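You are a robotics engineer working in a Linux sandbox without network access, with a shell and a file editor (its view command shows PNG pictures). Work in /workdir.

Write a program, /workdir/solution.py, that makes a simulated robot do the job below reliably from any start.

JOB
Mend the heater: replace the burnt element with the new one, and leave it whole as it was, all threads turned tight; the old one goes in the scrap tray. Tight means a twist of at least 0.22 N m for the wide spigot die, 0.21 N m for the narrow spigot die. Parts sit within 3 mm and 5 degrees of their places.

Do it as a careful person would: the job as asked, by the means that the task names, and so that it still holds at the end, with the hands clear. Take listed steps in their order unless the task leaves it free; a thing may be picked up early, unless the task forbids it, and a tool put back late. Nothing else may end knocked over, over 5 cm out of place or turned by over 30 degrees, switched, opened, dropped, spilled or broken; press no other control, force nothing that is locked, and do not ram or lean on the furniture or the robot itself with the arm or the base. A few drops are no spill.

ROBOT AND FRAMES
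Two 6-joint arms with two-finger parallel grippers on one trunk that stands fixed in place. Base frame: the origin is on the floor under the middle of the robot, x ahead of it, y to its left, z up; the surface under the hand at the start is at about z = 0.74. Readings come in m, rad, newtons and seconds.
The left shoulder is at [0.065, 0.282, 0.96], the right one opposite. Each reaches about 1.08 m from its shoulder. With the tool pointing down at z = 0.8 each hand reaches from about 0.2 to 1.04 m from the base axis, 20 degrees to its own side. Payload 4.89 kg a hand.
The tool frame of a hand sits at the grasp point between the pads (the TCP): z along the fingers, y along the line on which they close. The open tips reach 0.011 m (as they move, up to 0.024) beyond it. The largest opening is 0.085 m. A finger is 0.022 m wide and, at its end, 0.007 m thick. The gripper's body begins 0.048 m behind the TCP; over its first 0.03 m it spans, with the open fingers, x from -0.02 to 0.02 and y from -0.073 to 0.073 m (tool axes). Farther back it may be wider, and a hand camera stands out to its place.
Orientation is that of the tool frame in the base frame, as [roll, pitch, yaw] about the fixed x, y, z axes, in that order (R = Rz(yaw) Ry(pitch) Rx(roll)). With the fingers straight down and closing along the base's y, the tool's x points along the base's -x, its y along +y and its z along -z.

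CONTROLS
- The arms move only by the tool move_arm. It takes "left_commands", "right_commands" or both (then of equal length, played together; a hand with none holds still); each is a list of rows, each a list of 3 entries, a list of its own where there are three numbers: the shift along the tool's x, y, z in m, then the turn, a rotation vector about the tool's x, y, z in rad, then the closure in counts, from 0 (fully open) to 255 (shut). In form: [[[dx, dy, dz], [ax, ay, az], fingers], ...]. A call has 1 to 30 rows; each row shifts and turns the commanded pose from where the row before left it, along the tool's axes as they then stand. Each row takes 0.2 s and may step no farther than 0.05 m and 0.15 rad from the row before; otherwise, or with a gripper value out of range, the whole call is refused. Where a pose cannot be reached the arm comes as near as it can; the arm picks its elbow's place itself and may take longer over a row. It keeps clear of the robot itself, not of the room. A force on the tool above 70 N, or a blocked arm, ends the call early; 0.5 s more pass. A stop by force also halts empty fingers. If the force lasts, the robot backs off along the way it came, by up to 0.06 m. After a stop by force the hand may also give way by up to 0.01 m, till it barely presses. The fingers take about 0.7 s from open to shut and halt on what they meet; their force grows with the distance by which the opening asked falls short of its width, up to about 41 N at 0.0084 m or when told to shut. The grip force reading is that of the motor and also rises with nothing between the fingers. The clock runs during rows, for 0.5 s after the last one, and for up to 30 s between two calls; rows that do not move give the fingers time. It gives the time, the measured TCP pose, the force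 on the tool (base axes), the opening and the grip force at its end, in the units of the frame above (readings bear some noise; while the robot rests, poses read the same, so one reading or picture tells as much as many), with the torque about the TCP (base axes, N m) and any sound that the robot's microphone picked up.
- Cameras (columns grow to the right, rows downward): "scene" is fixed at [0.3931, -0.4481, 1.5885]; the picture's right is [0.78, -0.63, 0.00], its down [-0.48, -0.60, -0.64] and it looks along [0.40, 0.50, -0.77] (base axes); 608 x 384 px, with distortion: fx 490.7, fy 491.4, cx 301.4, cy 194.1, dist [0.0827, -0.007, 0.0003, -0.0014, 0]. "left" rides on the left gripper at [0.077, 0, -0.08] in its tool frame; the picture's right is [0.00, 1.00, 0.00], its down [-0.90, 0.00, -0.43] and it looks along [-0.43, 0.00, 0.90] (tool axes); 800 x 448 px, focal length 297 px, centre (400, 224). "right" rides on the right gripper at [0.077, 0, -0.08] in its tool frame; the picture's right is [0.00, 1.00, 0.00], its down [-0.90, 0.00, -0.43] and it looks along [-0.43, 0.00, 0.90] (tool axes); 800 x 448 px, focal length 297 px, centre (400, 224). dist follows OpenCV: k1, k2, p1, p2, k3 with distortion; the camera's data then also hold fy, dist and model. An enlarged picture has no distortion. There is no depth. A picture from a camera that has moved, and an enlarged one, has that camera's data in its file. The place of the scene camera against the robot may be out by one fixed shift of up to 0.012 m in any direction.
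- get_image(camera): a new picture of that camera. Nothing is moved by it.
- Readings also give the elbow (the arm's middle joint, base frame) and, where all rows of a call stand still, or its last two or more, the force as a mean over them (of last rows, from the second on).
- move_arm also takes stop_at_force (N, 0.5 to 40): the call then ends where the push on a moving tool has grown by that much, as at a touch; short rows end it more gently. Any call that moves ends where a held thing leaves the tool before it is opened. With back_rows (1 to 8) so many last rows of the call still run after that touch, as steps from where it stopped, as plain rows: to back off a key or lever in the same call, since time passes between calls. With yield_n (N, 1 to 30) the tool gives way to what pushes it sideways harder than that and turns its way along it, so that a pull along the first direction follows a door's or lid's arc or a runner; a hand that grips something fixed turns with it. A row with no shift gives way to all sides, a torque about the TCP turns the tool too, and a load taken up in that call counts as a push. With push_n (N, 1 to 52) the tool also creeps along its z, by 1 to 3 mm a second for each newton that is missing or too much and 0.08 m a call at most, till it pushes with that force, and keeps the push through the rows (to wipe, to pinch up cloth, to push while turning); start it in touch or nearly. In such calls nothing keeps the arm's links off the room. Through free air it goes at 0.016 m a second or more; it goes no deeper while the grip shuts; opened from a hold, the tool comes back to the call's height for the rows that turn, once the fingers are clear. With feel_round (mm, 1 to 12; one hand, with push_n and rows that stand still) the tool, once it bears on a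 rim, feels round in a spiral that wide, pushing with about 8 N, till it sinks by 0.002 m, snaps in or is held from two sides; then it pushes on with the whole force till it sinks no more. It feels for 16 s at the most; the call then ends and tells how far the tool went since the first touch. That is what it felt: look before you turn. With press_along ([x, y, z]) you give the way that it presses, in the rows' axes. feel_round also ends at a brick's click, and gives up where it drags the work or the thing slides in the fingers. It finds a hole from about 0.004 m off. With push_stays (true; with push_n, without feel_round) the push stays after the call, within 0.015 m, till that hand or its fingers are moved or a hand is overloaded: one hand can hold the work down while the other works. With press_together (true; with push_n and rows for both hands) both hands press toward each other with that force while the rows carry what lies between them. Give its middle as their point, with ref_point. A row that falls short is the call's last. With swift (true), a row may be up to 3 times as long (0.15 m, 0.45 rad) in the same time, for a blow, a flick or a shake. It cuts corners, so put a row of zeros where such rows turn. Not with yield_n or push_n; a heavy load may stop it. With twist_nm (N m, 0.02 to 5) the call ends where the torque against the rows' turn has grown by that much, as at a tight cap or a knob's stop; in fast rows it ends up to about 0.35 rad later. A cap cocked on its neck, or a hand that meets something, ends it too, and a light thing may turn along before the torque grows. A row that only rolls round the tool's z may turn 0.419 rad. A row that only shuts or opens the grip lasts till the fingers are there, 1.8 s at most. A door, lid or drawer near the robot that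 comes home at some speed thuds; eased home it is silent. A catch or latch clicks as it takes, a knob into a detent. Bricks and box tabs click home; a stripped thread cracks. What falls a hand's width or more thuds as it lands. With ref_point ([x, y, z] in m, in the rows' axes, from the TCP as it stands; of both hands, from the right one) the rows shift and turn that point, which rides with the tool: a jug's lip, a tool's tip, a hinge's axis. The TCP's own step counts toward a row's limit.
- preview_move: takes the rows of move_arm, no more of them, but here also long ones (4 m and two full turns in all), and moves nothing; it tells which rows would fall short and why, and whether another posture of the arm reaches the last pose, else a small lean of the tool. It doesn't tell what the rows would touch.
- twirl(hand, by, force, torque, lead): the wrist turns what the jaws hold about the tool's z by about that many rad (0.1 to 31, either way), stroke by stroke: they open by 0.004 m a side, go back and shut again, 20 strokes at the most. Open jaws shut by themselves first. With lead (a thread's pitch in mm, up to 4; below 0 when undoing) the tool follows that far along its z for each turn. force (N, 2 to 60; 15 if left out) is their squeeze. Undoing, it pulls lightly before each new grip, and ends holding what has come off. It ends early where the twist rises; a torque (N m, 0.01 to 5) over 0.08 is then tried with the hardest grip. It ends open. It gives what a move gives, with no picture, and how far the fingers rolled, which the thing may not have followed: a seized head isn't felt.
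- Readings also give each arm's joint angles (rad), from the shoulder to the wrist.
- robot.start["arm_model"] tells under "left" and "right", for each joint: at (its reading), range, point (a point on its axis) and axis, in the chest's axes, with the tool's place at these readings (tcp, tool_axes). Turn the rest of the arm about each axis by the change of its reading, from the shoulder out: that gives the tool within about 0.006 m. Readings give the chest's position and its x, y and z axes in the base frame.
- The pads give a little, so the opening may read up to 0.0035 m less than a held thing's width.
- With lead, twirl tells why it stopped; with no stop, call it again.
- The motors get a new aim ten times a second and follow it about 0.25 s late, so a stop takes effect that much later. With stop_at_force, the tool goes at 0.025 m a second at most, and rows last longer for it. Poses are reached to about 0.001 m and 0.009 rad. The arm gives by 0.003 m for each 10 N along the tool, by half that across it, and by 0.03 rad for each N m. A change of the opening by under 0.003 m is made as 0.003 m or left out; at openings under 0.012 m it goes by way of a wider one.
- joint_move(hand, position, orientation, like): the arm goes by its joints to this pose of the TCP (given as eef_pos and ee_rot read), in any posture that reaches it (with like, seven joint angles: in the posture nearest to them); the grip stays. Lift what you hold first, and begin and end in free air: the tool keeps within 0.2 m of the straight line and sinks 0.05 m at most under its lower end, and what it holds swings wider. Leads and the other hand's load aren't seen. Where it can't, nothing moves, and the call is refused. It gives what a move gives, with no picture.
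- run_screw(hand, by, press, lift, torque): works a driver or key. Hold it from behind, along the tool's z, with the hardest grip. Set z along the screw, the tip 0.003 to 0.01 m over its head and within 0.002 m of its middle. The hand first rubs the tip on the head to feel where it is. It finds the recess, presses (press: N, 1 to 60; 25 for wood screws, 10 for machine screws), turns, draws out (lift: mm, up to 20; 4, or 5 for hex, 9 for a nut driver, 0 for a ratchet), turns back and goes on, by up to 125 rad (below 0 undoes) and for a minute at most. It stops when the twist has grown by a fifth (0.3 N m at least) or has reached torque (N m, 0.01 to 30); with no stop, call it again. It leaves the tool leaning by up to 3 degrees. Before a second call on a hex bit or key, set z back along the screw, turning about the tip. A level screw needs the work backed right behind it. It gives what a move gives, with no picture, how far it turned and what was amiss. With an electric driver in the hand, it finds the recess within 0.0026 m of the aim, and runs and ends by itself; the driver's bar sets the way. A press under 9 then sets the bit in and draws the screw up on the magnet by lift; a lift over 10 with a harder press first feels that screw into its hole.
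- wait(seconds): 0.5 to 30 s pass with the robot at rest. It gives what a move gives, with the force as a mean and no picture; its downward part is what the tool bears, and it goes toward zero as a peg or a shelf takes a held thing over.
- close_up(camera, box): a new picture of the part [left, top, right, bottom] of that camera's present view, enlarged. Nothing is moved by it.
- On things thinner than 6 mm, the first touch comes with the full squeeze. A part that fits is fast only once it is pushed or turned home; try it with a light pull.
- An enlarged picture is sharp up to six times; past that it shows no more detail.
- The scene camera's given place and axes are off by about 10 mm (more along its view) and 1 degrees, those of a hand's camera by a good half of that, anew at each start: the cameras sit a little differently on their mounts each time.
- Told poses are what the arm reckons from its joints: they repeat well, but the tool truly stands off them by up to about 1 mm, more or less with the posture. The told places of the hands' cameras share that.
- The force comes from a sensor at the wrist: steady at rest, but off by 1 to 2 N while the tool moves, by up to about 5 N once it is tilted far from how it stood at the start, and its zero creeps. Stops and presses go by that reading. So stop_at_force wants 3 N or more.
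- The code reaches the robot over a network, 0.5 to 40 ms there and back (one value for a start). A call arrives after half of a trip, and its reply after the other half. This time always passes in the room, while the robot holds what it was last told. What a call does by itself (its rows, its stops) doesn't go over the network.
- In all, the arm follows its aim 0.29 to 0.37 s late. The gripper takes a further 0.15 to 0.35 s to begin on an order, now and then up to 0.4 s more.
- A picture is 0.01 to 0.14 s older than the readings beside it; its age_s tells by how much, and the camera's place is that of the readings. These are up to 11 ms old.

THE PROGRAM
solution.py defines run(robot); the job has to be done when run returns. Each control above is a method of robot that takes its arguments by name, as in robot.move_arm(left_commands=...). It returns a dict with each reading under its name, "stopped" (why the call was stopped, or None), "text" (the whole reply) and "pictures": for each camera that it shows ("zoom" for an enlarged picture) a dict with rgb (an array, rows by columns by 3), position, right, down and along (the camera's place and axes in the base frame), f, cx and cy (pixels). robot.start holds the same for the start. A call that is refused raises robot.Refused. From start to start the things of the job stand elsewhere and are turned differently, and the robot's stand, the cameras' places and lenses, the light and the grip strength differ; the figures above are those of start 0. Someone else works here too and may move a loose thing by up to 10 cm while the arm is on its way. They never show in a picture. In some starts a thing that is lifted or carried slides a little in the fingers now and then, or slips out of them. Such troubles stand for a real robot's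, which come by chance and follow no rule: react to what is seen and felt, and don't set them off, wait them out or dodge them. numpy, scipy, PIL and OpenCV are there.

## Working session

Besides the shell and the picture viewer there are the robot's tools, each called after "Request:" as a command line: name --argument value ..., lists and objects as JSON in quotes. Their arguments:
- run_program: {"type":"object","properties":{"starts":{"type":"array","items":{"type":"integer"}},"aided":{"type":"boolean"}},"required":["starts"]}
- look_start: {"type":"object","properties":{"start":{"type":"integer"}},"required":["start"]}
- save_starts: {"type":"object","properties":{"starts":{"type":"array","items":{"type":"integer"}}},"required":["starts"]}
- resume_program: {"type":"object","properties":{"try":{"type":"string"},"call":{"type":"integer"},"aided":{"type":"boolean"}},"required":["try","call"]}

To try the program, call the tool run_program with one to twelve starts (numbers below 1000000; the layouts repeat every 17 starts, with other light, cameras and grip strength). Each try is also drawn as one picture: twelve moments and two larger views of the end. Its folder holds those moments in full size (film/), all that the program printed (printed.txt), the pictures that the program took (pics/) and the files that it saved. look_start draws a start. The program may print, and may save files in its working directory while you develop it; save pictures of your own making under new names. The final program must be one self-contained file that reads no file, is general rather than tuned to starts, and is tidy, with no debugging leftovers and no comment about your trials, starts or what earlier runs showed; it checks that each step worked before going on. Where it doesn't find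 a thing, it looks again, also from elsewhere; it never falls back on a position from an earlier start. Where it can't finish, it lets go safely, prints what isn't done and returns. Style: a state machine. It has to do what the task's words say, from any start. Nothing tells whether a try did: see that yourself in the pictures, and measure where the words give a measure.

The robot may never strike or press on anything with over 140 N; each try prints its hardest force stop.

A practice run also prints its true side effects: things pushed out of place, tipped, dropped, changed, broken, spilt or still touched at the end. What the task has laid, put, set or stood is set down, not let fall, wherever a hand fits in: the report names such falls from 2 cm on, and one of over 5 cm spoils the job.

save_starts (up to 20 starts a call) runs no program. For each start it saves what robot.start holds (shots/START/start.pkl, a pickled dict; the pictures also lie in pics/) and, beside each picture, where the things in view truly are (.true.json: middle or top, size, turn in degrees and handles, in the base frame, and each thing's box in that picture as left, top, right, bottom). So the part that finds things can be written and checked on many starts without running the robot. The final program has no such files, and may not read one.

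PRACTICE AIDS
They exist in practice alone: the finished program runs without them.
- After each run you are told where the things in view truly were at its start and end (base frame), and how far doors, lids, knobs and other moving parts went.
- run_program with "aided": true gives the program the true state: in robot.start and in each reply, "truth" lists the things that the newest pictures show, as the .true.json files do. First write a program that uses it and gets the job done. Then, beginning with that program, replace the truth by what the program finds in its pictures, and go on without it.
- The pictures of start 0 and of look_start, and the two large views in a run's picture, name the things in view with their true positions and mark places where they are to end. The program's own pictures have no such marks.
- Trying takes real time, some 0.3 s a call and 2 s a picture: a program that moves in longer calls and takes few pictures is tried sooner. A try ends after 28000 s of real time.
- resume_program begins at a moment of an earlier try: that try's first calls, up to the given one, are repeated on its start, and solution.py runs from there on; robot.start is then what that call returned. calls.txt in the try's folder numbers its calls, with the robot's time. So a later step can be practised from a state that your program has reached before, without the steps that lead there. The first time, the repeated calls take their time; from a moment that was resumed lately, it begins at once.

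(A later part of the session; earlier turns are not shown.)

```bash
mkdir -p /workdir/dev && cd /workdir && cat > dev/base.py <<'EOF'
import numpy as np, pickle, cv2, math
from scipy.spatial.transform import Rotation as Rot

def down(yaw=0.0):
    """tool pointing down; yaw=0: tool x along base -x"""
    return Rot.from_euler('z', yaw).as_matrix() @ np.diag([-1.0, 1.0, -1.0])

def rx(a): return Rot.from_euler('x', a).as_matrix()
def ry(a): return Rot.from_euler('y', a).as_matrix()
def rz(a): return Rot.from_euler('z', a).as_matrix()

class Arm:
    def __init__(s, robot, name):
        s.r = robot; s.n = name
        s.last = robot.start
        s.p = np.array(robot.start[name + '_eef_pos'], float)
        s.R = Rot.from_euler('xyz', robot.start[name + '_ee_rot']).as_matrix()
        s.g = 0
    def sync(s):
        s.p = np.array(s.last[s.n + '_eef_pos'], float)
        s.R = Rot.from_euler('xyz', s.last[s.n + '_ee_rot']).as_matrix()
    def rows(s, p, R, g, step, astep):
        p = np.array(p, float)
        rv = Rot.from_matrix(s.R.T @ R).as_rotvec()
        n = max(1, int(math.ceil(np.linalg.norm(p - s.p) / step - 1e-9)), int(math.ceil(np.linalg.norm(rv) / astep - 1e-9)))
        out = []; Rc = s.R.copy()
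        for i in range(n):
            out.append([(Rc.T @ ((p - s.p) / n)).tolist(), (rv / n).tolist(), int(g)])
            Rc = Rc @ Rot.from_rotvec(rv / n).as_matrix()
        return out
    def go(s, p=None, R=None, g=None, step=0.04, astep=0.14, hold=0, **kw):
        p = s.p if p is None else np.array(p, float)
        R = s.R if R is None else R
        g = s.g if g is None else g
        rows = s.rows(p, R, g, step, astep) + [[[0,0,0],[0,0,0],int(g)]] * hold
        s.g = g
        for i in range(0, len(rows), 30):
            s.last = s.r.move_arm(**{s.n + '_commands': rows[i:i + 30]}, **kw)
            if s.last['stopped']:
                s.sync(); return s.last
        s.p = p; s.R = R
        return s.last
    def show(s, tag=''):
        l = s.last; n = s.n
        print(tag, 't', l['time_s'], 'cmd', np.round(s.p, 4), 'pos', l[n + '_eef_pos'], l[n + '_ee_rot'], 'F', l[n + '_contact_force'], 'T', l[n + '_ft_torque'], 'gap', l[n + '_finger_gap'], 'gf', l[n + '_grasp_force'], 'stop', l['stopped'])

def save(name, rep, cam):
    p = rep['pictures'][cam]
    cv2.imwrite(name + '.png', p['rgb'][..., ::-1])
    pickle.dump({'pic': p, 'rep': {k: v for k, v in rep.items() if k != 'pictures'}}, open(name + '.pkl', 'wb'))
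EOF
cat > dev/e1.py <<'EOF'
import os
def run(robot):
    print(os.getcwd(), os.path.exists('/workdir/dev/base.py'))
    A = Arm(robot, 'right'); L = Arm(robot, 'left')
    r = robot.close_up(camera='scene', box=[120, 0, 360, 90]); print(r['text']); save('leaf_scene', r, 'zoom')
    print({k: v for k, v in r['pictures']['zoom'].items() if k != 'rgb'}, r['pictures']['zoom']['rgb'].shape)
    L.go([0.5, 0.45, 1.05], down()); print(L.last['text']); print(L.last['pictures'].keys())
    H = np.array([0.684, 0.041, 0.80])
    A.go([0.68, 0.079, 1.05], ry(-0.5) @ down()); A.show()
    r = robot.get_image(camera='right'); save('leaf0', r, 'right')
    A.go([0.72, 0.079, 1.02], ry(-0.6) @ down()); A.show()
    r = robot.get_image(camera='right'); save('leaf1', r, 'right')
    for i, b in enumerate([[200, 0, 400, 140], [400, 0, 600, 140], [200, 120, 400, 280], [400, 120, 600, 280]]):
        r = robot.close_up(camera='right', box=b); save('leafz%d' % i, r, 'zoom')
    k = 0
    for yaw in [0, math.pi / 2, -math.pi / 2]:
        for dy in [-0.05, 0.04]:
            R = down(yaw)
            A.go(H + [0, dy, 0.08] - R[:, 0] * 0.02, R); A.show()
            r = robot.get_image(camera='right'); save('h%d' % k, r, 'right')
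            r = robot.close_up(camera='right', box=[220, 60, 580, 300]); save('hz%d' % k, r, 'zoom')
            k += 1
    print(r['text'])
EOF
cat dev/base.py dev/e1.py > solution.py
```

```text
(no output)
```

Request:
run_program --starts '[1]' --aided true

```text
start 1: the program ran to its end; ended at 20 s after 28 calls; force stops 0; side effects: none; picture: runs/002_start1/film.png
truly, at the start (base frame, m): element middle [0.747, -0.241, 0.76], turned 87.0 degrees; flat plate half middle [0.684, 0.063, 0.799], turned -90.0 degrees; perforated heat shield middle [0.684, -0.028, 0.799], turned -90.0 degrees; wide spigot die middle [0.684, 0.04, 0.819], turned -90.0 degrees; narrow spigot die middle [0.684, 0.106, 0.819], turned -90.0 degrees; burnt element middle [0.684, 0.047, 0.796], turned -90.0 degrees; scrap top [0.599, -0.203, 0.754], turned -90.0 degrees; scrap tray middle [0.599, -0.203, 0.762], turned -90.0 degrees; grooved plate half middle [0.684, 0.041, 0.797], turned -90.0 degrees; rework kit board middle [0.694, 0.042, 0.765], turned -90.0 degrees; rework kit leaflet middle [0.977, 0.079, 0.873], turned -90.0 degrees
truly, at the end (base frame, m): element middle [0.747, -0.241, 0.76], turned 87.0 degrees; flat plate half middle [0.684, 0.063, 0.799], turned -90.0 degrees; perforated heat shield middle [0.684, -0.028, 0.799], turned -90.0 degrees; wide spigot die middle [0.684, 0.04, 0.819], turned -90.0 degrees; narrow spigot die middle [0.684, 0.106, 0.819], turned -90.0 degrees; burnt element middle [0.684, 0.047, 0.796], turned -90.0 degrees; scrap top [0.599, -0.203, 0.754], turned -90.0 degrees; grooved plate half middle [0.684, 0.041, 0.797], turned -90.0 degrees; rework kit board middle [0.694, 0.042, 0.765], turned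 -90.0 degrees; rework kit leaflet middle [0.977, 0.079, 0.873], turned -90.0 degrees; scrap tray middle [0.599, -0.203, 0.762], turned -90.0 degrees
/workdir/runs/002_start1 True
2.57 times; it has an f, cx and cy of its own
{'position': array([ 0.4647, -0.0583,  1.7585]), 'right': array([ 0.0027, -1.    ,  0.    ]), 'down': array([-0.9856, -0.0026, -0.1689]), 'along': array([ 1.689e-01,  5.000e-04, -9.856e-01]), 'f': 1158.6, 'cx': 457.8, 'cy': 494.5, 'age_s': 0.138} (384, 608, 3)
time_s: 2.0
left_eef_pos: [0.5007, 0.45, 1.0497]
left_ee_rot: [-3.14, 0.0, -3.14]
left_contact_force: [0.0, 0.3, 0.7]
left_ft_torque: [-0.04, 0.01, 0.02]
left_finger_gap: 0.0851
left_grasp_force: 0.1
left_joint angles: [-0.377, -0.143, 0.0, 1.943, 1.798, 1.569, -0.375]
left_elbow: [0.006, 0.391, 1.3808]
right_eef_pos: [0.6191, -0.2285, 1.0189]
right_ee_rot: [-3.141, 0.0, -3.141]
right_contact_force: [0.2, 0.2, -0.4]
right_ft_torque: [-0.02, 0.02, 0.0]
right_finger_gap: 0.0851
right_grasp_force: 0.0
right_joint angles: [0.101, 0.237, 0.0, 1.623, 1.862, 1.571, 0.101]
right_elbow: [0.159, -0.4031, 1.3729]
left joints allow a turn about the tool's z of: [2.618, -3.316]
chest position: [-0.0002, 0.0, 0.96]
chest axes: [[1.0, 0.0001, 0.0], [-0.0001, 1.0, -0.0001], [0.0, 0.0001, 1.0]]
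dict_keys([])
 t 4.4 cmd [0.68  0.079 1.05 ] pos [0.6797, 0.0794, 1.0503] [-3.14, 0.501, 3.14] F [0.0, -1.2, 0.7] T [0.12, -0.01, 0.09] gap 0.0851 gf 0.0 stop None
 t 5.5 cmd [0.72  0.079 1.02 ] pos [0.72, 0.0789, 1.0205] [-3.14, 0.6, 3.14] F [-0.8, -1.1, 1.1] T [0.08, -0.05, 0.11] gap 0.0851 gf 0.0 stop None
 t 7.6 cmd [ 0.704 -0.009  0.88 ] pos [0.7039, -0.0096, 0.8796] [-3.141, 0.0, 3.14] F [0.4, 0.5, 0.4] T [-0.08, 0.05, 0.02] gap 0.0851 gf 0.1 stop None
 t 8.9 cmd [0.704 0.081 0.88 ] pos [0.7043, 0.0807, 0.8797] [-3.138, 0.0, 3.14] F [0.0, -0.2, 0.0] T [0.03, -0.01, 0.01] gap 0.0851 gf 0.1 stop None
 t 12.1 cmd [0.684 0.011 0.88 ] pos [0.6834, 0.0107, 0.8801] [-3.142, 0.002, -1.575] F [0.2, 0.8, 0.1] T [-0.12, 0.03, 0.0] gap 0.0851 gf 0.1 stop None
 t 13.5 cmd [0.684 0.101 0.88 ] pos [0.6836, 0.1012, 0.8797] [-3.142, 0.0, -1.575] F [-0.2, -0.2, 0.1] T [0.03, -0.05, 0.0] gap 0.0851 gf 0.2 stop None
 t 18.8 cmd [ 0.684 -0.029  0.88 ] pos [0.6836, -0.0286, 0.8796] [-3.141, -0.002, 1.566] F [0.1, 0.6, -0.4] T [-0.09, 0.02, 0.0] gap 0.0851 gf 0.1 stop None
 t 20.2 cmd [0.684 0.061 0.88 ] pos [0.684, 0.0611, 0.8797] [3.142, 0.002, 1.567] F [0.0, -0.3, -0.1] T [0.05, -0.02, 0.0] gap 0.0851 gf 0.1 stop None
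1.87 times; it has an f, cx and cy of its own
```

```bash
cd /workdir/runs/002_start1 && ls . pics film && tail -40 printed.txt | head -30; cat calls.txt | head; python3 -c "
import cv2, numpy as np
g=np.vstack([np.hstack([cv2.resize(cv2.imread(f'leafz{2*r+c}.png'),(800,560)) for c in range(2)]) for r in range(2)]); cv2.imwrite('/tmp/a.png',g)
ims=[cv2.imread(f'hz{k}.png') for k in range(6)]; print(ims[0].shape)
g=np.vstack([np.hstack(ims[2*r:2*r+2]) for r in range(3)]); cv2.imwrite('/tmp/b.png',g)
"
```

```text
.:
calls.txt
film
film.png
h0.pkl
h0.png
h1.pkl
h1.png
h2.pkl
h2.png
h3.pkl
h3.png
h4.pkl
h4.png
h5.pkl
h5.png
hz0.pkl
hz0.png
hz1.pkl
hz1.png
hz2.pkl
hz2.png
hz3.pkl
hz3.png
hz4.pkl
hz4.png
hz5.pkl
hz5.png
leaf0.pkl
leaf0.png
leaf1.pkl
leaf1.png
leaf_scene.pkl
leaf_scene.png
leafz0.pkl
leafz0.png
leafz1.pkl
leafz1.png
leafz2.pkl
leafz2.png
leafz3.pkl
leafz3.png
pics
printed.txt
solution.py

film:
00_0s.png
01_0s.png
02_6s.png
03_6s.png
04_6s.png
05_12s.png
06_12s.png
07_19s.png
08_19s.png
09_19s.png
10_20s.png
11_20s.png

pics:
000_left.json
000_left.png
000_right.json
000_right.png
000_scene.json
000_scene.png
001_zoom.json
001_zoom.png
004_right.json
004_right.png
007_right.json
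007_right.png
008_zoom.json
008_zoom.png
009_zoom.json
009_zoom.png
010_zoom.json
010_zoom.png
011_zoom.json
011_zoom.png
013_right.json
013_right.png
014_zoom.json
014_zoom.png
016_right.json
016_right.png
017_zoom.json
017_zoom.png
020_right.json
020_right.png
021_zoom.json
021_zoom.png
023_right.json
023_right.png
024_zoom.json
024_zoom.png
027_right.json
027_right.png
028_zoom.json
028_zoom.png
030_right.json
030_right.png
031_zoom.json
031_zoom.png
/workdir/runs/002_start1 True
2.57 times; it has an f, cx and cy of its own
{'position': array([ 0.4647, -0.0583,  1.7585]), 'right': array([ 0.0027, -1.    ,  0.    ]), 'down': array([-0.9856, -0.0026, -0.1689]), 'along': array([ 1.689e-01,  5.000e-04, -9.856e-01]), 'f': 1158.6, 'cx': 457.8, 'cy': 494.5, 'age_s': 0.138} (384, 608, 3)
time_s: 2.0
left_eef_pos: [0.5007, 0.45, 1.0497]
left_ee_rot: [-3.14, 0.0, -3.14]
left_contact_force: [0.0, 0.3, 0.7]
left_ft_torque: [-0.04, 0.01, 0.02]
left_finger_gap: 0.0851
left_grasp_force: 0.1
left_joint angles: [-0.377, -0.143, 0.0, 1.943, 1.798, 1.569, -0.375]
left_elbow: [0.006, 0.391, 1.3808]
right_eef_pos: [0.6191, -0.2285, 1.0189]
right_ee_rot: [-3.141, 0.0, -3.141]
right_contact_force: [0.2, 0.2, -0.4]
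right_ft_torque: [-0.02, 0.02, 0.0]
right_finger_gap: 0.0851
right_grasp_force: 0.0
right_joint angles: [0.101, 0.237, 0.0, 1.623, 1.862, 1.571, 0.101]
right_elbow: [0.159, -0.4031, 1.3729]
left joints allow a turn about the tool's z of: [2.618, -3.316]
chest position: [-0.0002, 0.0, 0.96]
chest axes: [[1.0, 0.0001, 0.0], [-0.0001, 1.0, -0.0001], [0.0, 0.0001, 1.0]]
dict_keys([])
 t 4.4 cmd [0.68  0.079 1.05 ] pos [0.6797, 0.0794, 1.0503] [-3.14, 0.501, 3.14] F [0.0, -1.2, 0.7] T [0.12, -0.01, 0.09] gap 0.0851 gf 0.0 stop None
 t 5.5 cmd [0.72  0.079 1.02 ] pos [0.72, 0.0789, 1.0205] [-3.14, 0.6, 3.14] F [-0.8, -1.1, 1.1] T [0.08, -0.05, 0.11] gap 0.0851 gf 0.0 stop None
 t 7.6 cmd [ 0.704 -0.009  0.88 ] pos [0.7039, -0.0096, 0.8796] [-3.141, 0.0, 3.14] F [0.4, 0.5, 0.4] T [-0.08, 0.05, 0.02] gap 0.0851 gf 0.1 stop None
 t 8.9 cmd [0.704 0.081 0.88 ] pos [0.7043, 0.0807, 0.8797] [-3.138, 0.0, 3.14] F [0.0, -0.2, 0.0] T [0.03, -0.01, 0.01] gap 0.0851 gf 0.1 stop None
 t 12.1 cmd [0.684 0.011 0.88 ] pos [0.6834, 0.0107, 0.8801] [-3.142, 0.002, -1.575] F [0.2, 0.8, 0.1] T [-0.12, 0.03, 0.0] gap 0.0851 gf 0.1 stop None
 t 13.5 cmd [0.684 0.101 0.88 ] pos [0.6836, 0.1012, 0.8797] [-3.142, 0.0, -1.575] F [-0.2, -0.2, 0.1] T [0.03, -0.05, 0.0] gap 0.0851 gf 0.2 stop None
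1 0.1 s close_up
2 2.0 s move_arm
3 4.4 s move_arm
4 4.4 s get_image
5 5.5 s move_arm
6 5.5 s get_image
7 5.6 s close_up
8 5.6 s close_up
9 5.7 s close_up
10 5.7 s close_up
(448, 800, 3)
```

View /tmp/a.png

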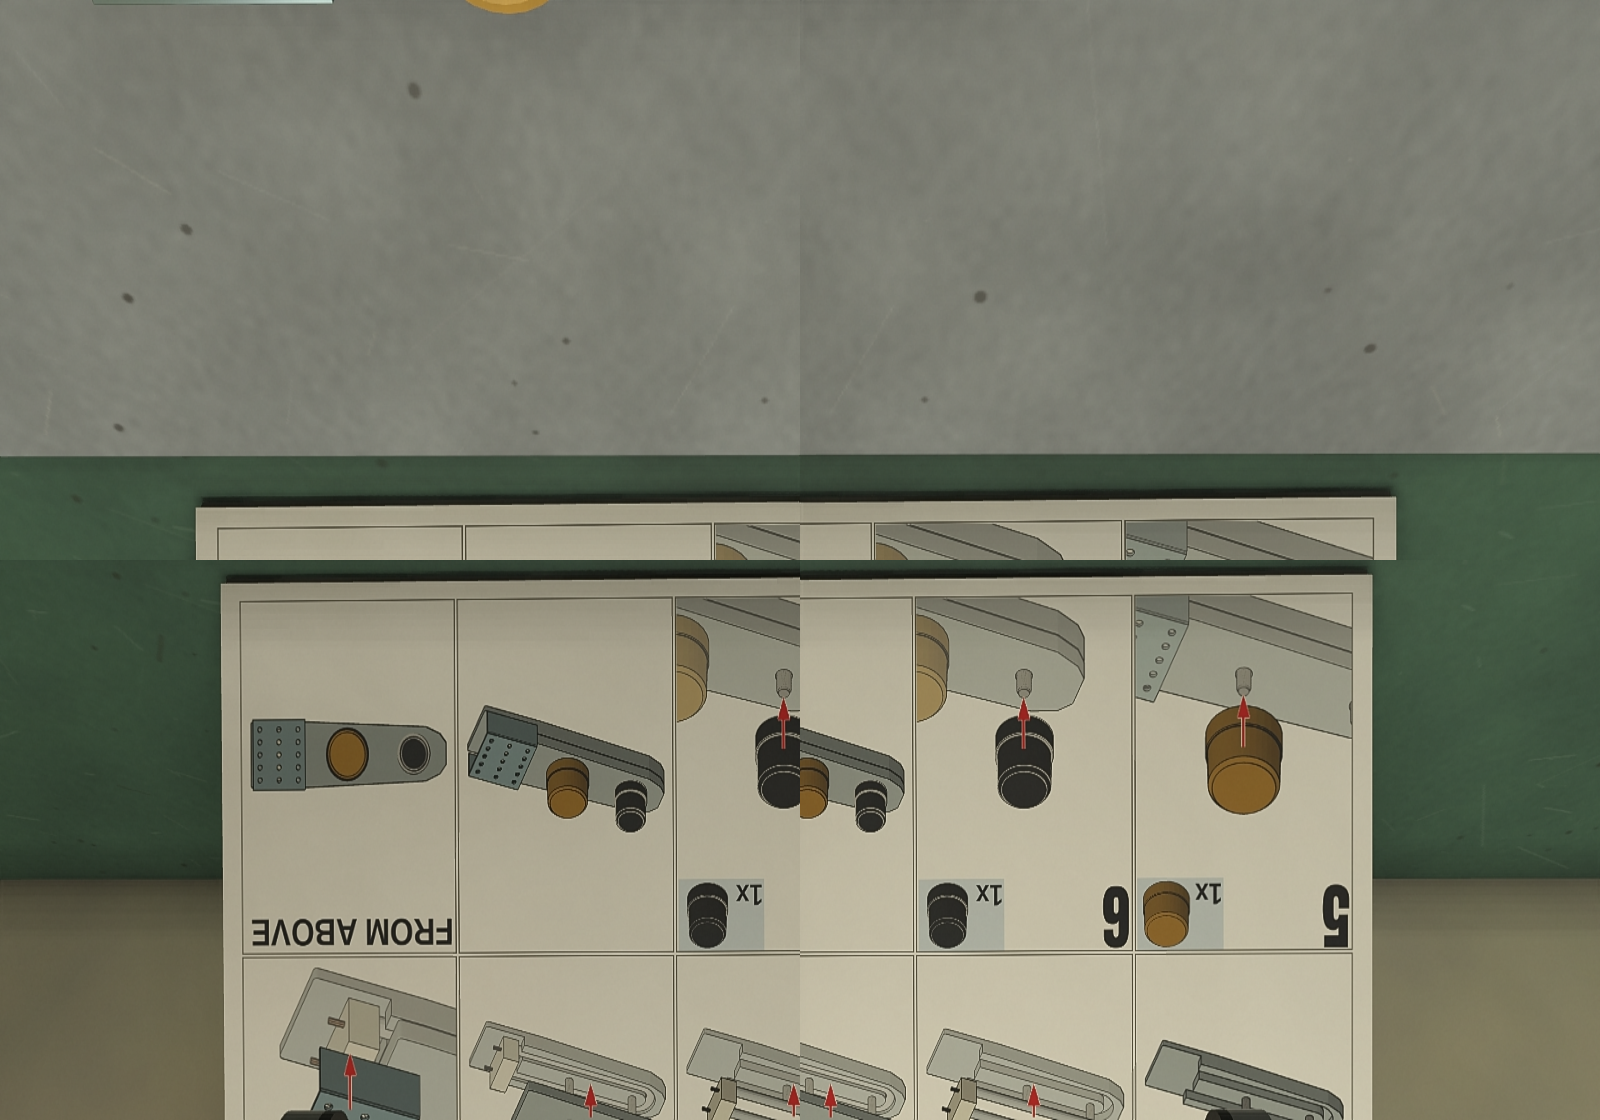

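View /tmp/b.png

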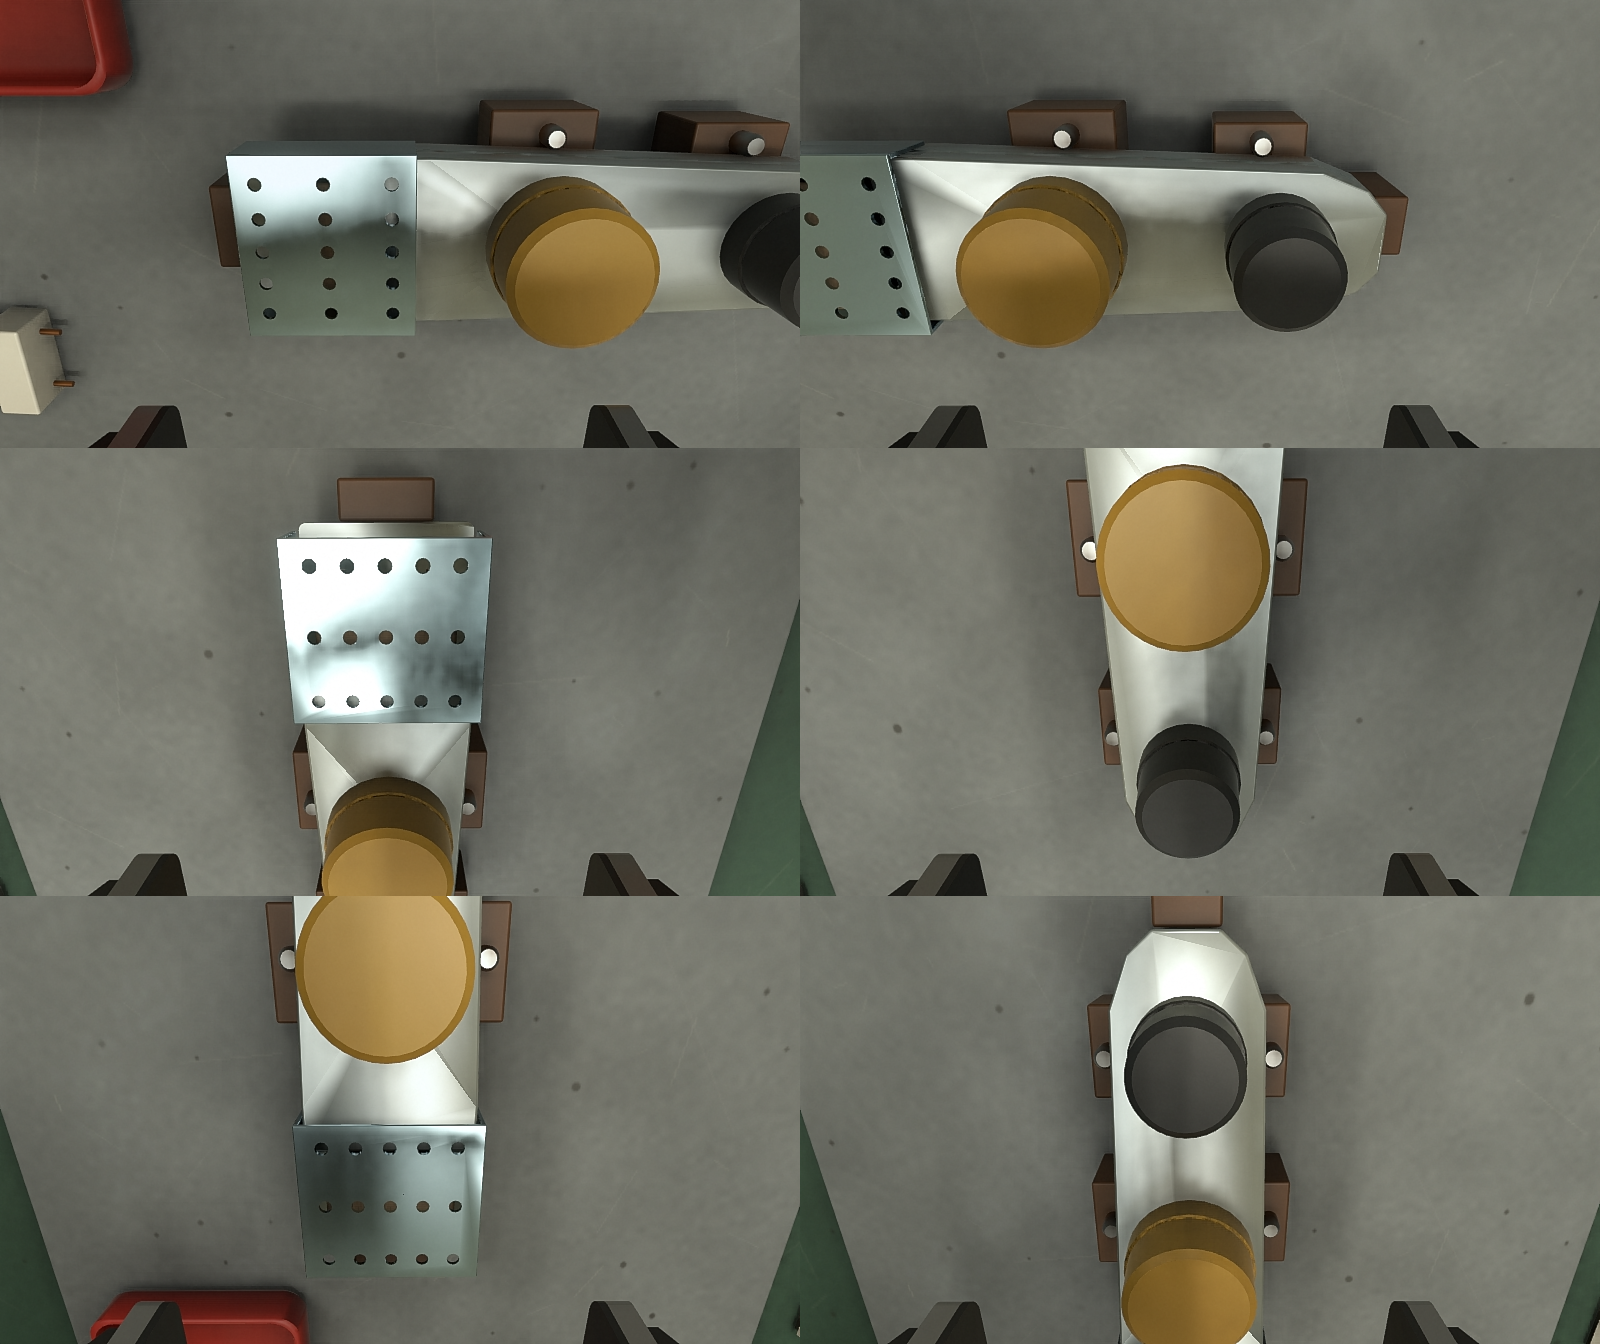

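```bash
cd /workdir && cat >> dev/base.py <<'EOF'

def proj(pic, P):
    d = np.array(P, float) - pic['position']
    z = d @ pic['along']
    return np.stack([pic['cx'] + pic['f'] * (d @ pic['right']) / z, pic['cy'] + pic['f'] * (d @ pic['down']) / z], -1)

def campic(A):
    R = Rot.from_euler('xyz', A.last[A.n + '_ee_rot']).as_matrix(); p = np.array(A.last[A.n + '_eef_pos'])
    return dict(position=p + R @ [0.077, 0, -0.08], right=R @ [0, 1, 0], down=R @ [-0.9026, 0, -0.4305], along=R @ [-0.4305, 0, 0.9026], f=297.2, cx=400, cy=224)

def zoom_at(A, P, half, name):
    c = campic(A); uv = proj(c, P)
    w = half * 297.2 / ((np.array(P) - c['position']) @ c['along']); h = w * 448 / 800
    box = [int(max(0, uv[0] - w)), int(max(0, uv[1] - h)), int(min(800, uv[0] + w)), int(min(448, uv[1] + h))]
    r = A.r.close_up(camera=A.n, box=box); save(name, r, 'zoom'); return r
EOF
cat > dev/e1.py <<'EOF'
def run(robot):
    A = Arm(robot, 'right'); L = Arm(robot, 'left')
    L.go([0.5, 0.45, 1.05], down())
    H = np.array([0.684, 0.041, 0.80])
    A.go([0.78, 0.079, 1.10], ry(-0.5) @ down()); A.show()
    r = robot.get_image(camera='right'); save('leaf0', r, 'right')
    for i, y in enumerate([0.23, 0.13, 0.03, -0.07]):
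        zoom_at(A, [0.98, y, 0.92], 0.10, 'leafz%d' % i)
    # side views
    A.go([0.60, -0.02, 0.95], ry(-0.6) @ down()); A.go([0.63, -0.02, 0.87]); A.show()
    zoom_at(A, [0.684, -0.02, 0.795], 0.06, 's0')
    A.go([0.63, 0.07, 0.88]); zoom_at(A, [0.684, 0.07, 0.795], 0.08, 's1')
    A.go([0.684, -0.05, 0.98], down(math.pi/2))
    A.go([0.684, -0.09, 0.86], rx(0.7) @ down(math.pi/2)); A.show()
    zoom_at(A, [0.684, -0.045, 0.795], 0.06, 's2')
    A.go([0.747, -0.20, 0.95], down())
    A.go([0.76, -0.22, 0.83]); zoom_at(A, [0.747, -0.241, 0.76], 0.10, 's3')
    A.go([0.72, -0.18, 0.83], ry(-0.6) @ down()); zoom_at(A, [0.747, -0.19, 0.76], 0.05, 's4')
    A.go([0.60, -0.203, 0.90], down()); zoom_at(A, [0.599, -0.203, 0.76], 0.12, 's5')
EOF
cat dev/base.py dev/e1.py > solution.py
```

```text
(no output)
```

Request:
run_program --starts '[1]' --aided true

```text
start 1: the program ran to its end; ended at 23 s after 22 calls; force stops 0; side effects: none; picture: runs/003_start1/film.png
truly, at the start (base frame, m): element middle [0.747, -0.241, 0.76], turned 87.0 degrees; flat plate half middle [0.684, 0.063, 0.799], turned -90.0 degrees; perforated heat shield middle [0.684, -0.028, 0.799], turned -90.0 degrees; wide spigot die middle [0.684, 0.04, 0.819], turned -90.0 degrees; narrow spigot die middle [0.684, 0.106, 0.819], turned -90.0 degrees; burnt element middle [0.684, 0.047, 0.796], turned -90.0 degrees; scrap top [0.599, -0.203, 0.754], turned -90.0 degrees; scrap tray middle [0.599, -0.203, 0.762], turned -90.0 degrees; grooved plate half middle [0.684, 0.041, 0.797], turned -90.0 degrees; rework kit board middle [0.694, 0.042, 0.765], turned -90.0 degrees; rework kit leaflet middle [0.977, 0.079, 0.873], turned -90.0 degrees
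truly, at the end (base frame, m): element middle [0.747, -0.241, 0.76], turned 87.0 degrees; flat plate half middle [0.684, 0.063, 0.799], turned -90.0 degrees; perforated heat shield middle [0.684, -0.028, 0.799], turned -90.0 degrees; wide spigot die middle [0.684, 0.04, 0.819], turned -90.0 degrees; narrow spigot die middle [0.684, 0.106, 0.819], turned -90.0 degrees; burnt element middle [0.684, 0.047, 0.796], turned -90.0 degrees; scrap top [0.599, -0.203, 0.754], turned -90.0 degrees; scrap tray middle [0.599, -0.203, 0.762], turned -90.0 degrees; grooved plate half middle [0.684, 0.041, 0.797], turned -90.0 degrees; rework kit board middle [0.694, 0.042, 0.765], turned -90.0 degrees
 t 4.4 cmd [0.78  0.079 1.1  ] pos [0.7799, 0.0797, 1.0998] [3.139, 0.499, 3.138] F [-0.8, -1.1, 0.7] T [0.11, -0.11, 0.1] gap 0.0851 gf 0.0 stop None
 t 8.0 cmd [ 0.63 -0.02  0.87] pos [0.6304, -0.019, 0.8701] [-3.138, 0.599, -3.138] F [-0.4, -1.1, 1.2] T [0.09, 0.0, 0.11] gap 0.0851 gf 0.0 stop None
 t 14.1 cmd [ 0.684 -0.09   0.86 ] pos [0.6845, -0.0893, 0.8607] [-3.138, 0.696, -1.567] F [0.5, 1.2, 1.7] T [-0.34, 0.0, 0.0] gap 0.0851 gf 0.1 stop None
```

```bash
cd /workdir/runs/003_start1 && python3 -c "
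import cv2, numpy as np
g=np.vstack([np.hstack([cv2.imread(f'leafz{2*r+c}.png')[::-1,::-1] for c in range(2)]) for r in range(2)]); cv2.imwrite('/tmp/a.png',g)
ims=[cv2.imread(f's{k}.png') for k in range(6)]; print(ims[0].shape)
g=np.vstack([np.hstack(ims[2*r:2*r+2]) for r in range(3)]); cv2.imwrite('/tmp/b.png',g)
"
```

```text
(448, 800, 3)
```

View /tmp/a.png

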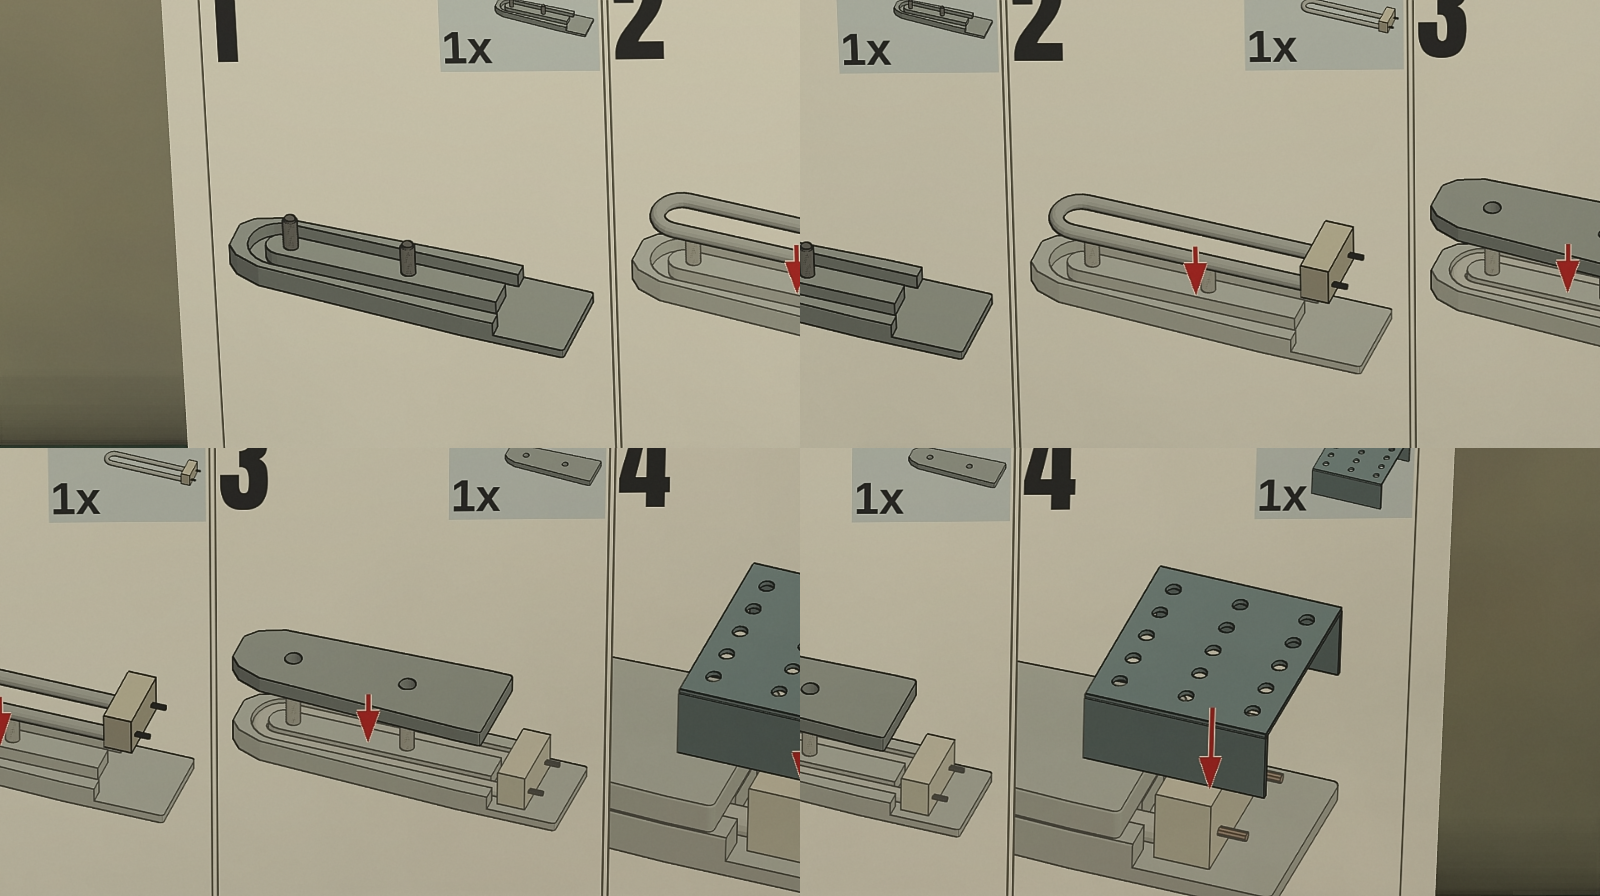

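View /tmp/b.png

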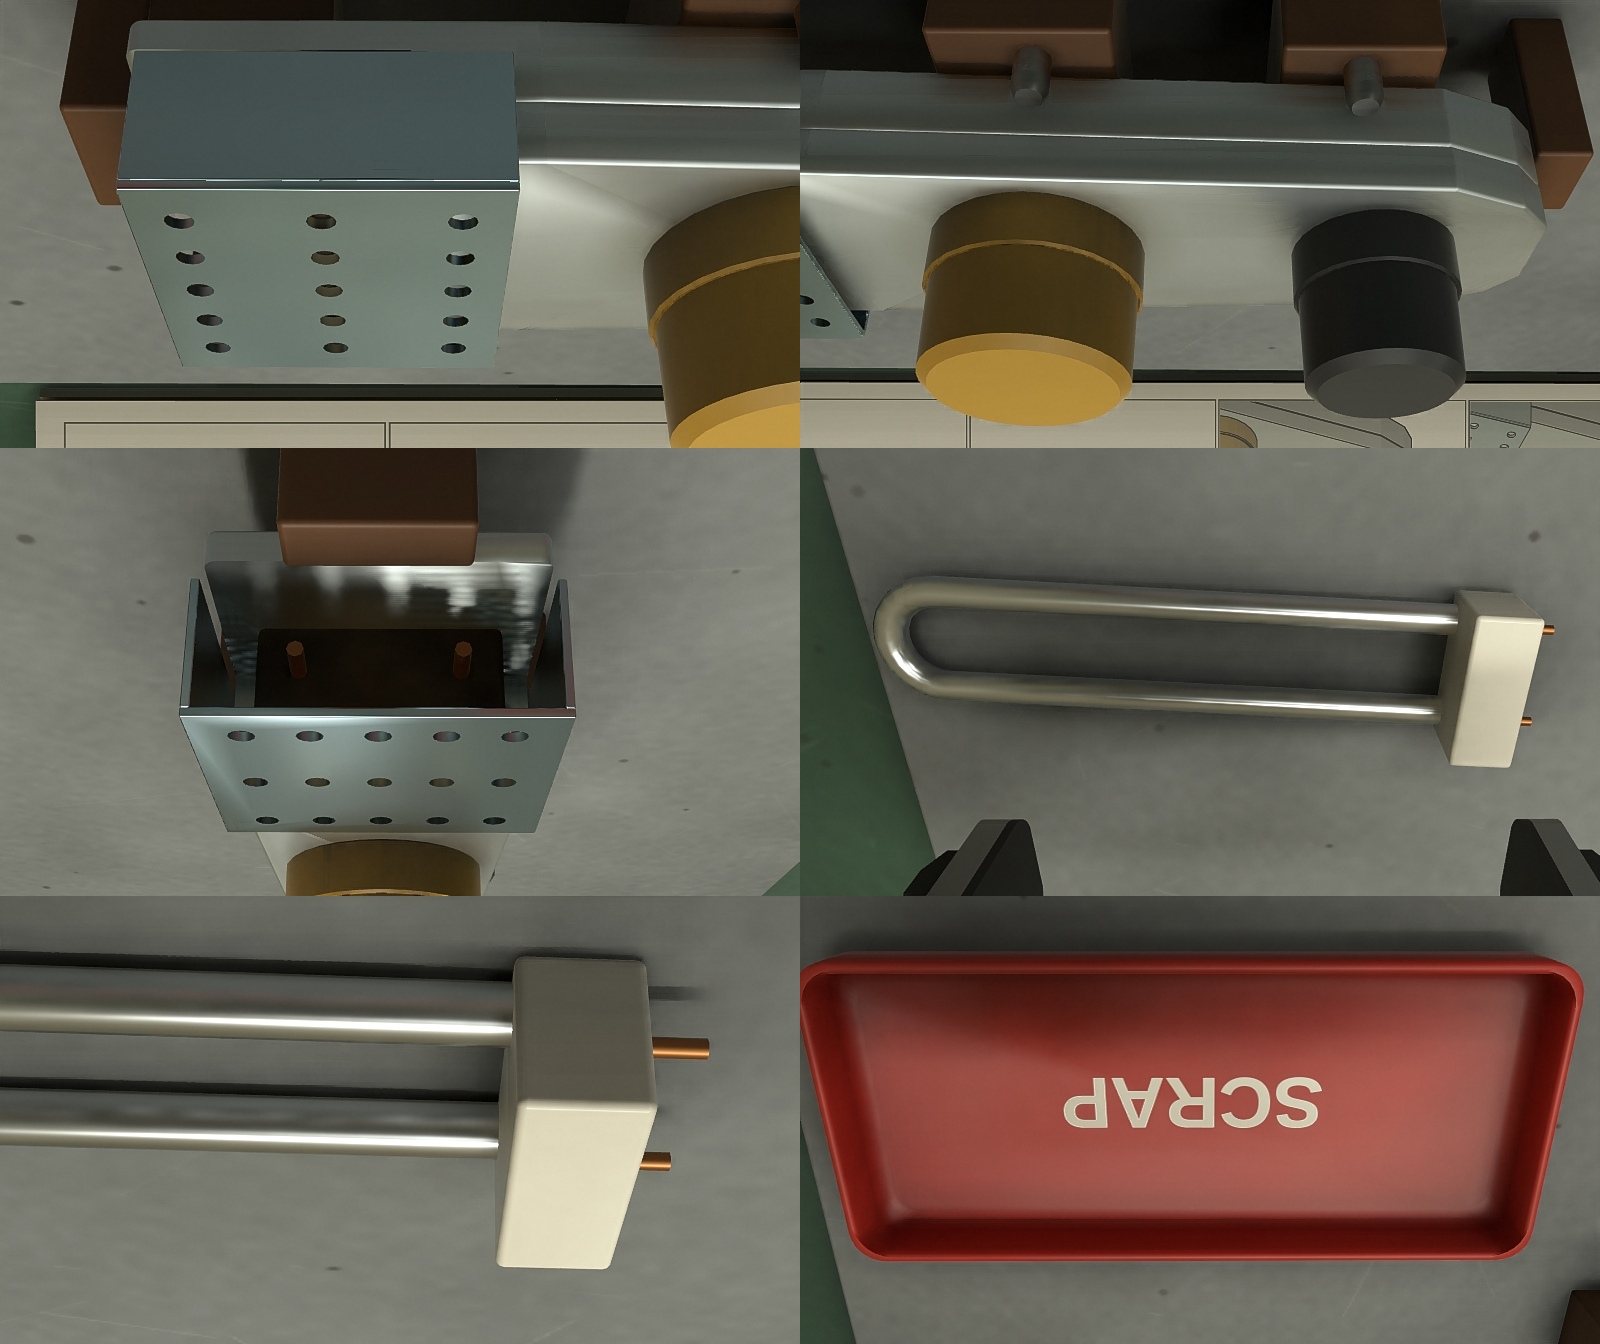

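```bash
cd /workdir && cat > dev/e1.py <<'EOF'
def tr(A, *names):
    r = A.r.get_image(camera=A.n)
    for t in (r['truth']['things'] if isinstance(r['truth'], dict) else r['truth']):
        if any(t['name'].startswith(n) for n in names): print('   truth', t['name'], t.get('centre'), t['yaw'], t.get('tilt'), t.get('foot_top_z'))
    return r
def short(rep):
    return ' | '.join(l for l in rep['text'].split('\n') if not l.startswith(('left_', 'chest', 'right_elbow')))
def run(robot):
    A = Arm(robot, 'right'); L = Arm(robot, 'left')
    L.go([0.5, 0.45, 1.05], down())
    A.go([0.60, 0.2, 0.95], down())
    for g in [0, 40, 80, 100, 120, 140, 160, 200, 255]:
        A.go([0.6, 0.2, 0.782], g=g, hold=4); 
        gap = A.last['right_finger_gap']
        A.go([0.6, 0.2, 0.75], step=0.002, stop_at_force=4)
        print(g, gap, A.last['right_eef_pos'], A.last['right_contact_force'], A.last['stopped'])
        A.go([0.6, 0.2, 0.782])
    A.go([0.6, 0.2, 0.9], g=100)
    A.go([0.684, 0.106, 0.9], down(), g=100)
    A.go([0.684, 0.106, 0.838], step=0.02); A.show()
    A.go(g=255, hold=5); A.show()
    tr(A, 'narrow')
    for i in range(12):
        r = robot.twirl(hand='right', by=-3.14, force=40, lead=-1.25); A.last = r; A.sync()
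        print(short(r)); rr = tr(A, 'narrow')
        if r['right_finger_gap'] < 0.032 and i > 0: break
    save('a', rr, 'right')
    A.g = 255
    A.go(A.p + [0, 0, 0.03], step=0.002, stop_at_force=10); A.show()
    save('b', tr(A, 'narrow'), 'right')
EOF
cat dev/base.py dev/e1.py > solution.py
```

```text
(no output)
```

Request:
run_program --starts '[1]' --aided true

```text
start 1: the program ran to its end; ended at 275 s after 56 calls; force stops 0; side effects: rw narrow is still touched; picture: runs/004_start1/film.png
truly, at the start (base frame, m): element middle [0.747, -0.241, 0.76], turned 87.0 degrees; flat plate half middle [0.684, 0.063, 0.799], turned -90.0 degrees; perforated heat shield middle [0.684, -0.028, 0.799], turned -90.0 degrees; wide spigot die middle [0.684, 0.04, 0.819], turned -90.0 degrees; narrow spigot die middle [0.684, 0.106, 0.819], turned -90.0 degrees; burnt element middle [0.684, 0.047, 0.796], turned -90.0 degrees; scrap top [0.599, -0.203, 0.754], turned -90.0 degrees; scrap tray middle [0.599, -0.203, 0.762], turned -90.0 degrees; grooved plate half middle [0.684, 0.041, 0.797], turned -90.0 degrees; rework kit board middle [0.694, 0.042, 0.765], turned -90.0 degrees; rework kit leaflet middle [0.977, 0.079, 0.873], turned -90.0 degrees
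truly, at the end (base frame, m): element middle [0.747, -0.241, 0.76], turned 87.0 degrees; flat plate half middle [0.684, 0.063, 0.799], turned -89.0 degrees; perforated heat shield middle [0.685, -0.028, 0.799], turned -89.0 degrees; wide spigot die middle [0.684, 0.04, 0.819], turned -89.0 degrees; narrow spigot die middle [0.684, 0.106, 0.859], turned -92.0 degrees; burnt element middle [0.684, 0.047, 0.796], turned -89.0 degrees; scrap top [0.599, -0.203, 0.754], turned -90.0 degrees; grooved plate half middle [0.684, 0.041, 0.797], turned -89.0 degrees; rework kit board middle [0.694, 0.042, 0.765], turned -90.0 degrees; rework kit leaflet middle [0.977, 0.079, 0.873], turned -90.0 degrees; scrap tray middle [0.599, -0.203, 0.762], turned -90.0 degrees
.0 0 [0.807, 0.837]
time_s: 186.7 | right_eef_pos: [0.6843, 0.1061, 0.8433] | right_ee_rot: [3.141, 0.0, -0.011] | right_contact_force: [-0.2, 0.1, 0.0] | right_mean force: [-0.24, 0.11, -0.07] | right_ft_torque: [-0.01, -0.03, 0.0] | right_finger_gap: 0.0444 | right_grasp_force: 0.1 | right_joint angles: [0.536, 0.915, 0.0, 1.004, 1.92, 1.571, -2.595] | fingers rolled: -3.142 | strokes: 2
   truth narrow spigot die [0.684, 0.106, 0.823] -90.0 0 [0.808, 0.838]
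time_s: 208.2 | right_eef_pos: [0.6832, 0.1059, 0.8442] | right_ee_rot: [-3.138, 0.002, -0.016] | right_contact_force: [-0.1, 0.4, -0.2] | right_mean force: [-0.2, 0.44, -0.15] | right_ft_torque: [-0.06, -0.02, 0.0] | right_finger_gap: 0.0444 | right_grasp_force: 0.0 | right_joint angles: [0.534, 0.911, 0.0, 1.009, 1.922, 1.567, -2.592] | fingers rolled: -3.142 | strokes: 2
   truth narrow spigot die [0.684, 0.106, 0.823] 89.0 0 [0.808, 0.838]
time_s: 229.7 | right_eef_pos: [0.6841, 0.1063, 0.8449] | right_ee_rot: [3.138, 0.003, -0.019] | right_contact_force: [-0.2, 0.3, -0.1] | right_mean force: [-0.1, 0.29, -0.11] | right_ft_torque: [-0.05, -0.02, 0.0] | right_finger_gap: 0.0444 | right_grasp_force: 0.0 | right_joint angles: [0.536, 0.916, 0.0, 0.997, 1.908, 1.573, -2.587] | fingers rolled: -3.142 | strokes: 2
   truth narrow spigot die [0.683, 0.106, 0.824] -91.0 0 [0.809, 0.839]
time_s: 251.8 | right_eef_pos: [0.6835, 0.1063, 0.8457] | right_ee_rot: [3.136, 0.002, -0.019] | right_contact_force: [0.0, 0.6, 0.4] | right_mean force: [0.04, 0.46, 0.42] | right_ft_torque: [-0.08, 0.01, 0.01] | right_finger_gap: 0.0444 | right_grasp_force: 0.2 | right_joint angles: [0.538, 0.915, 0.0, 0.998, 1.908, 1.574, -2.585] | fingers rolled: -3.142 | strokes: 2
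   truth narrow spigot die [0.684, 0.106, 0.824] 89.0 0 [0.809, 0.839]
time_s: 270.8 | right_eef_pos: [0.6844, 0.1067, 0.8501] | right_ee_rot: [3.133, 0.0, -0.021] | right_contact_force: [-0.3, -0.1, -0.5] | right_ft_torque: [0.02, -0.05, -0.01] | right_finger_gap: 0.0297 | right_grasp_force: 33.7 | right_joint angles: [0.539, 0.913, 0.0, 0.988, 1.895, 1.58, -2.581] | fingers rolled: -3.142 | strokes: 2 | stopped: it has come off its thread and is still held
   truth narrow spigot die [0.684, 0.106, 0.829] -92.0 1 [0.813, 0.844]
 t 274.5 cmd [0.6844 0.1067 0.8801] pos [0.6839, 0.1067, 0.8807] [3.133, 0.0, -0.021] F [-0.3, 0.3, -0.6] T [-0.04, -0.04, -0.01] gap 0.0297 gf 34.0 stop None
   truth narrow spigot die [0.684, 0.106, 0.859] -92.0 1 [0.844, 0.874]
```

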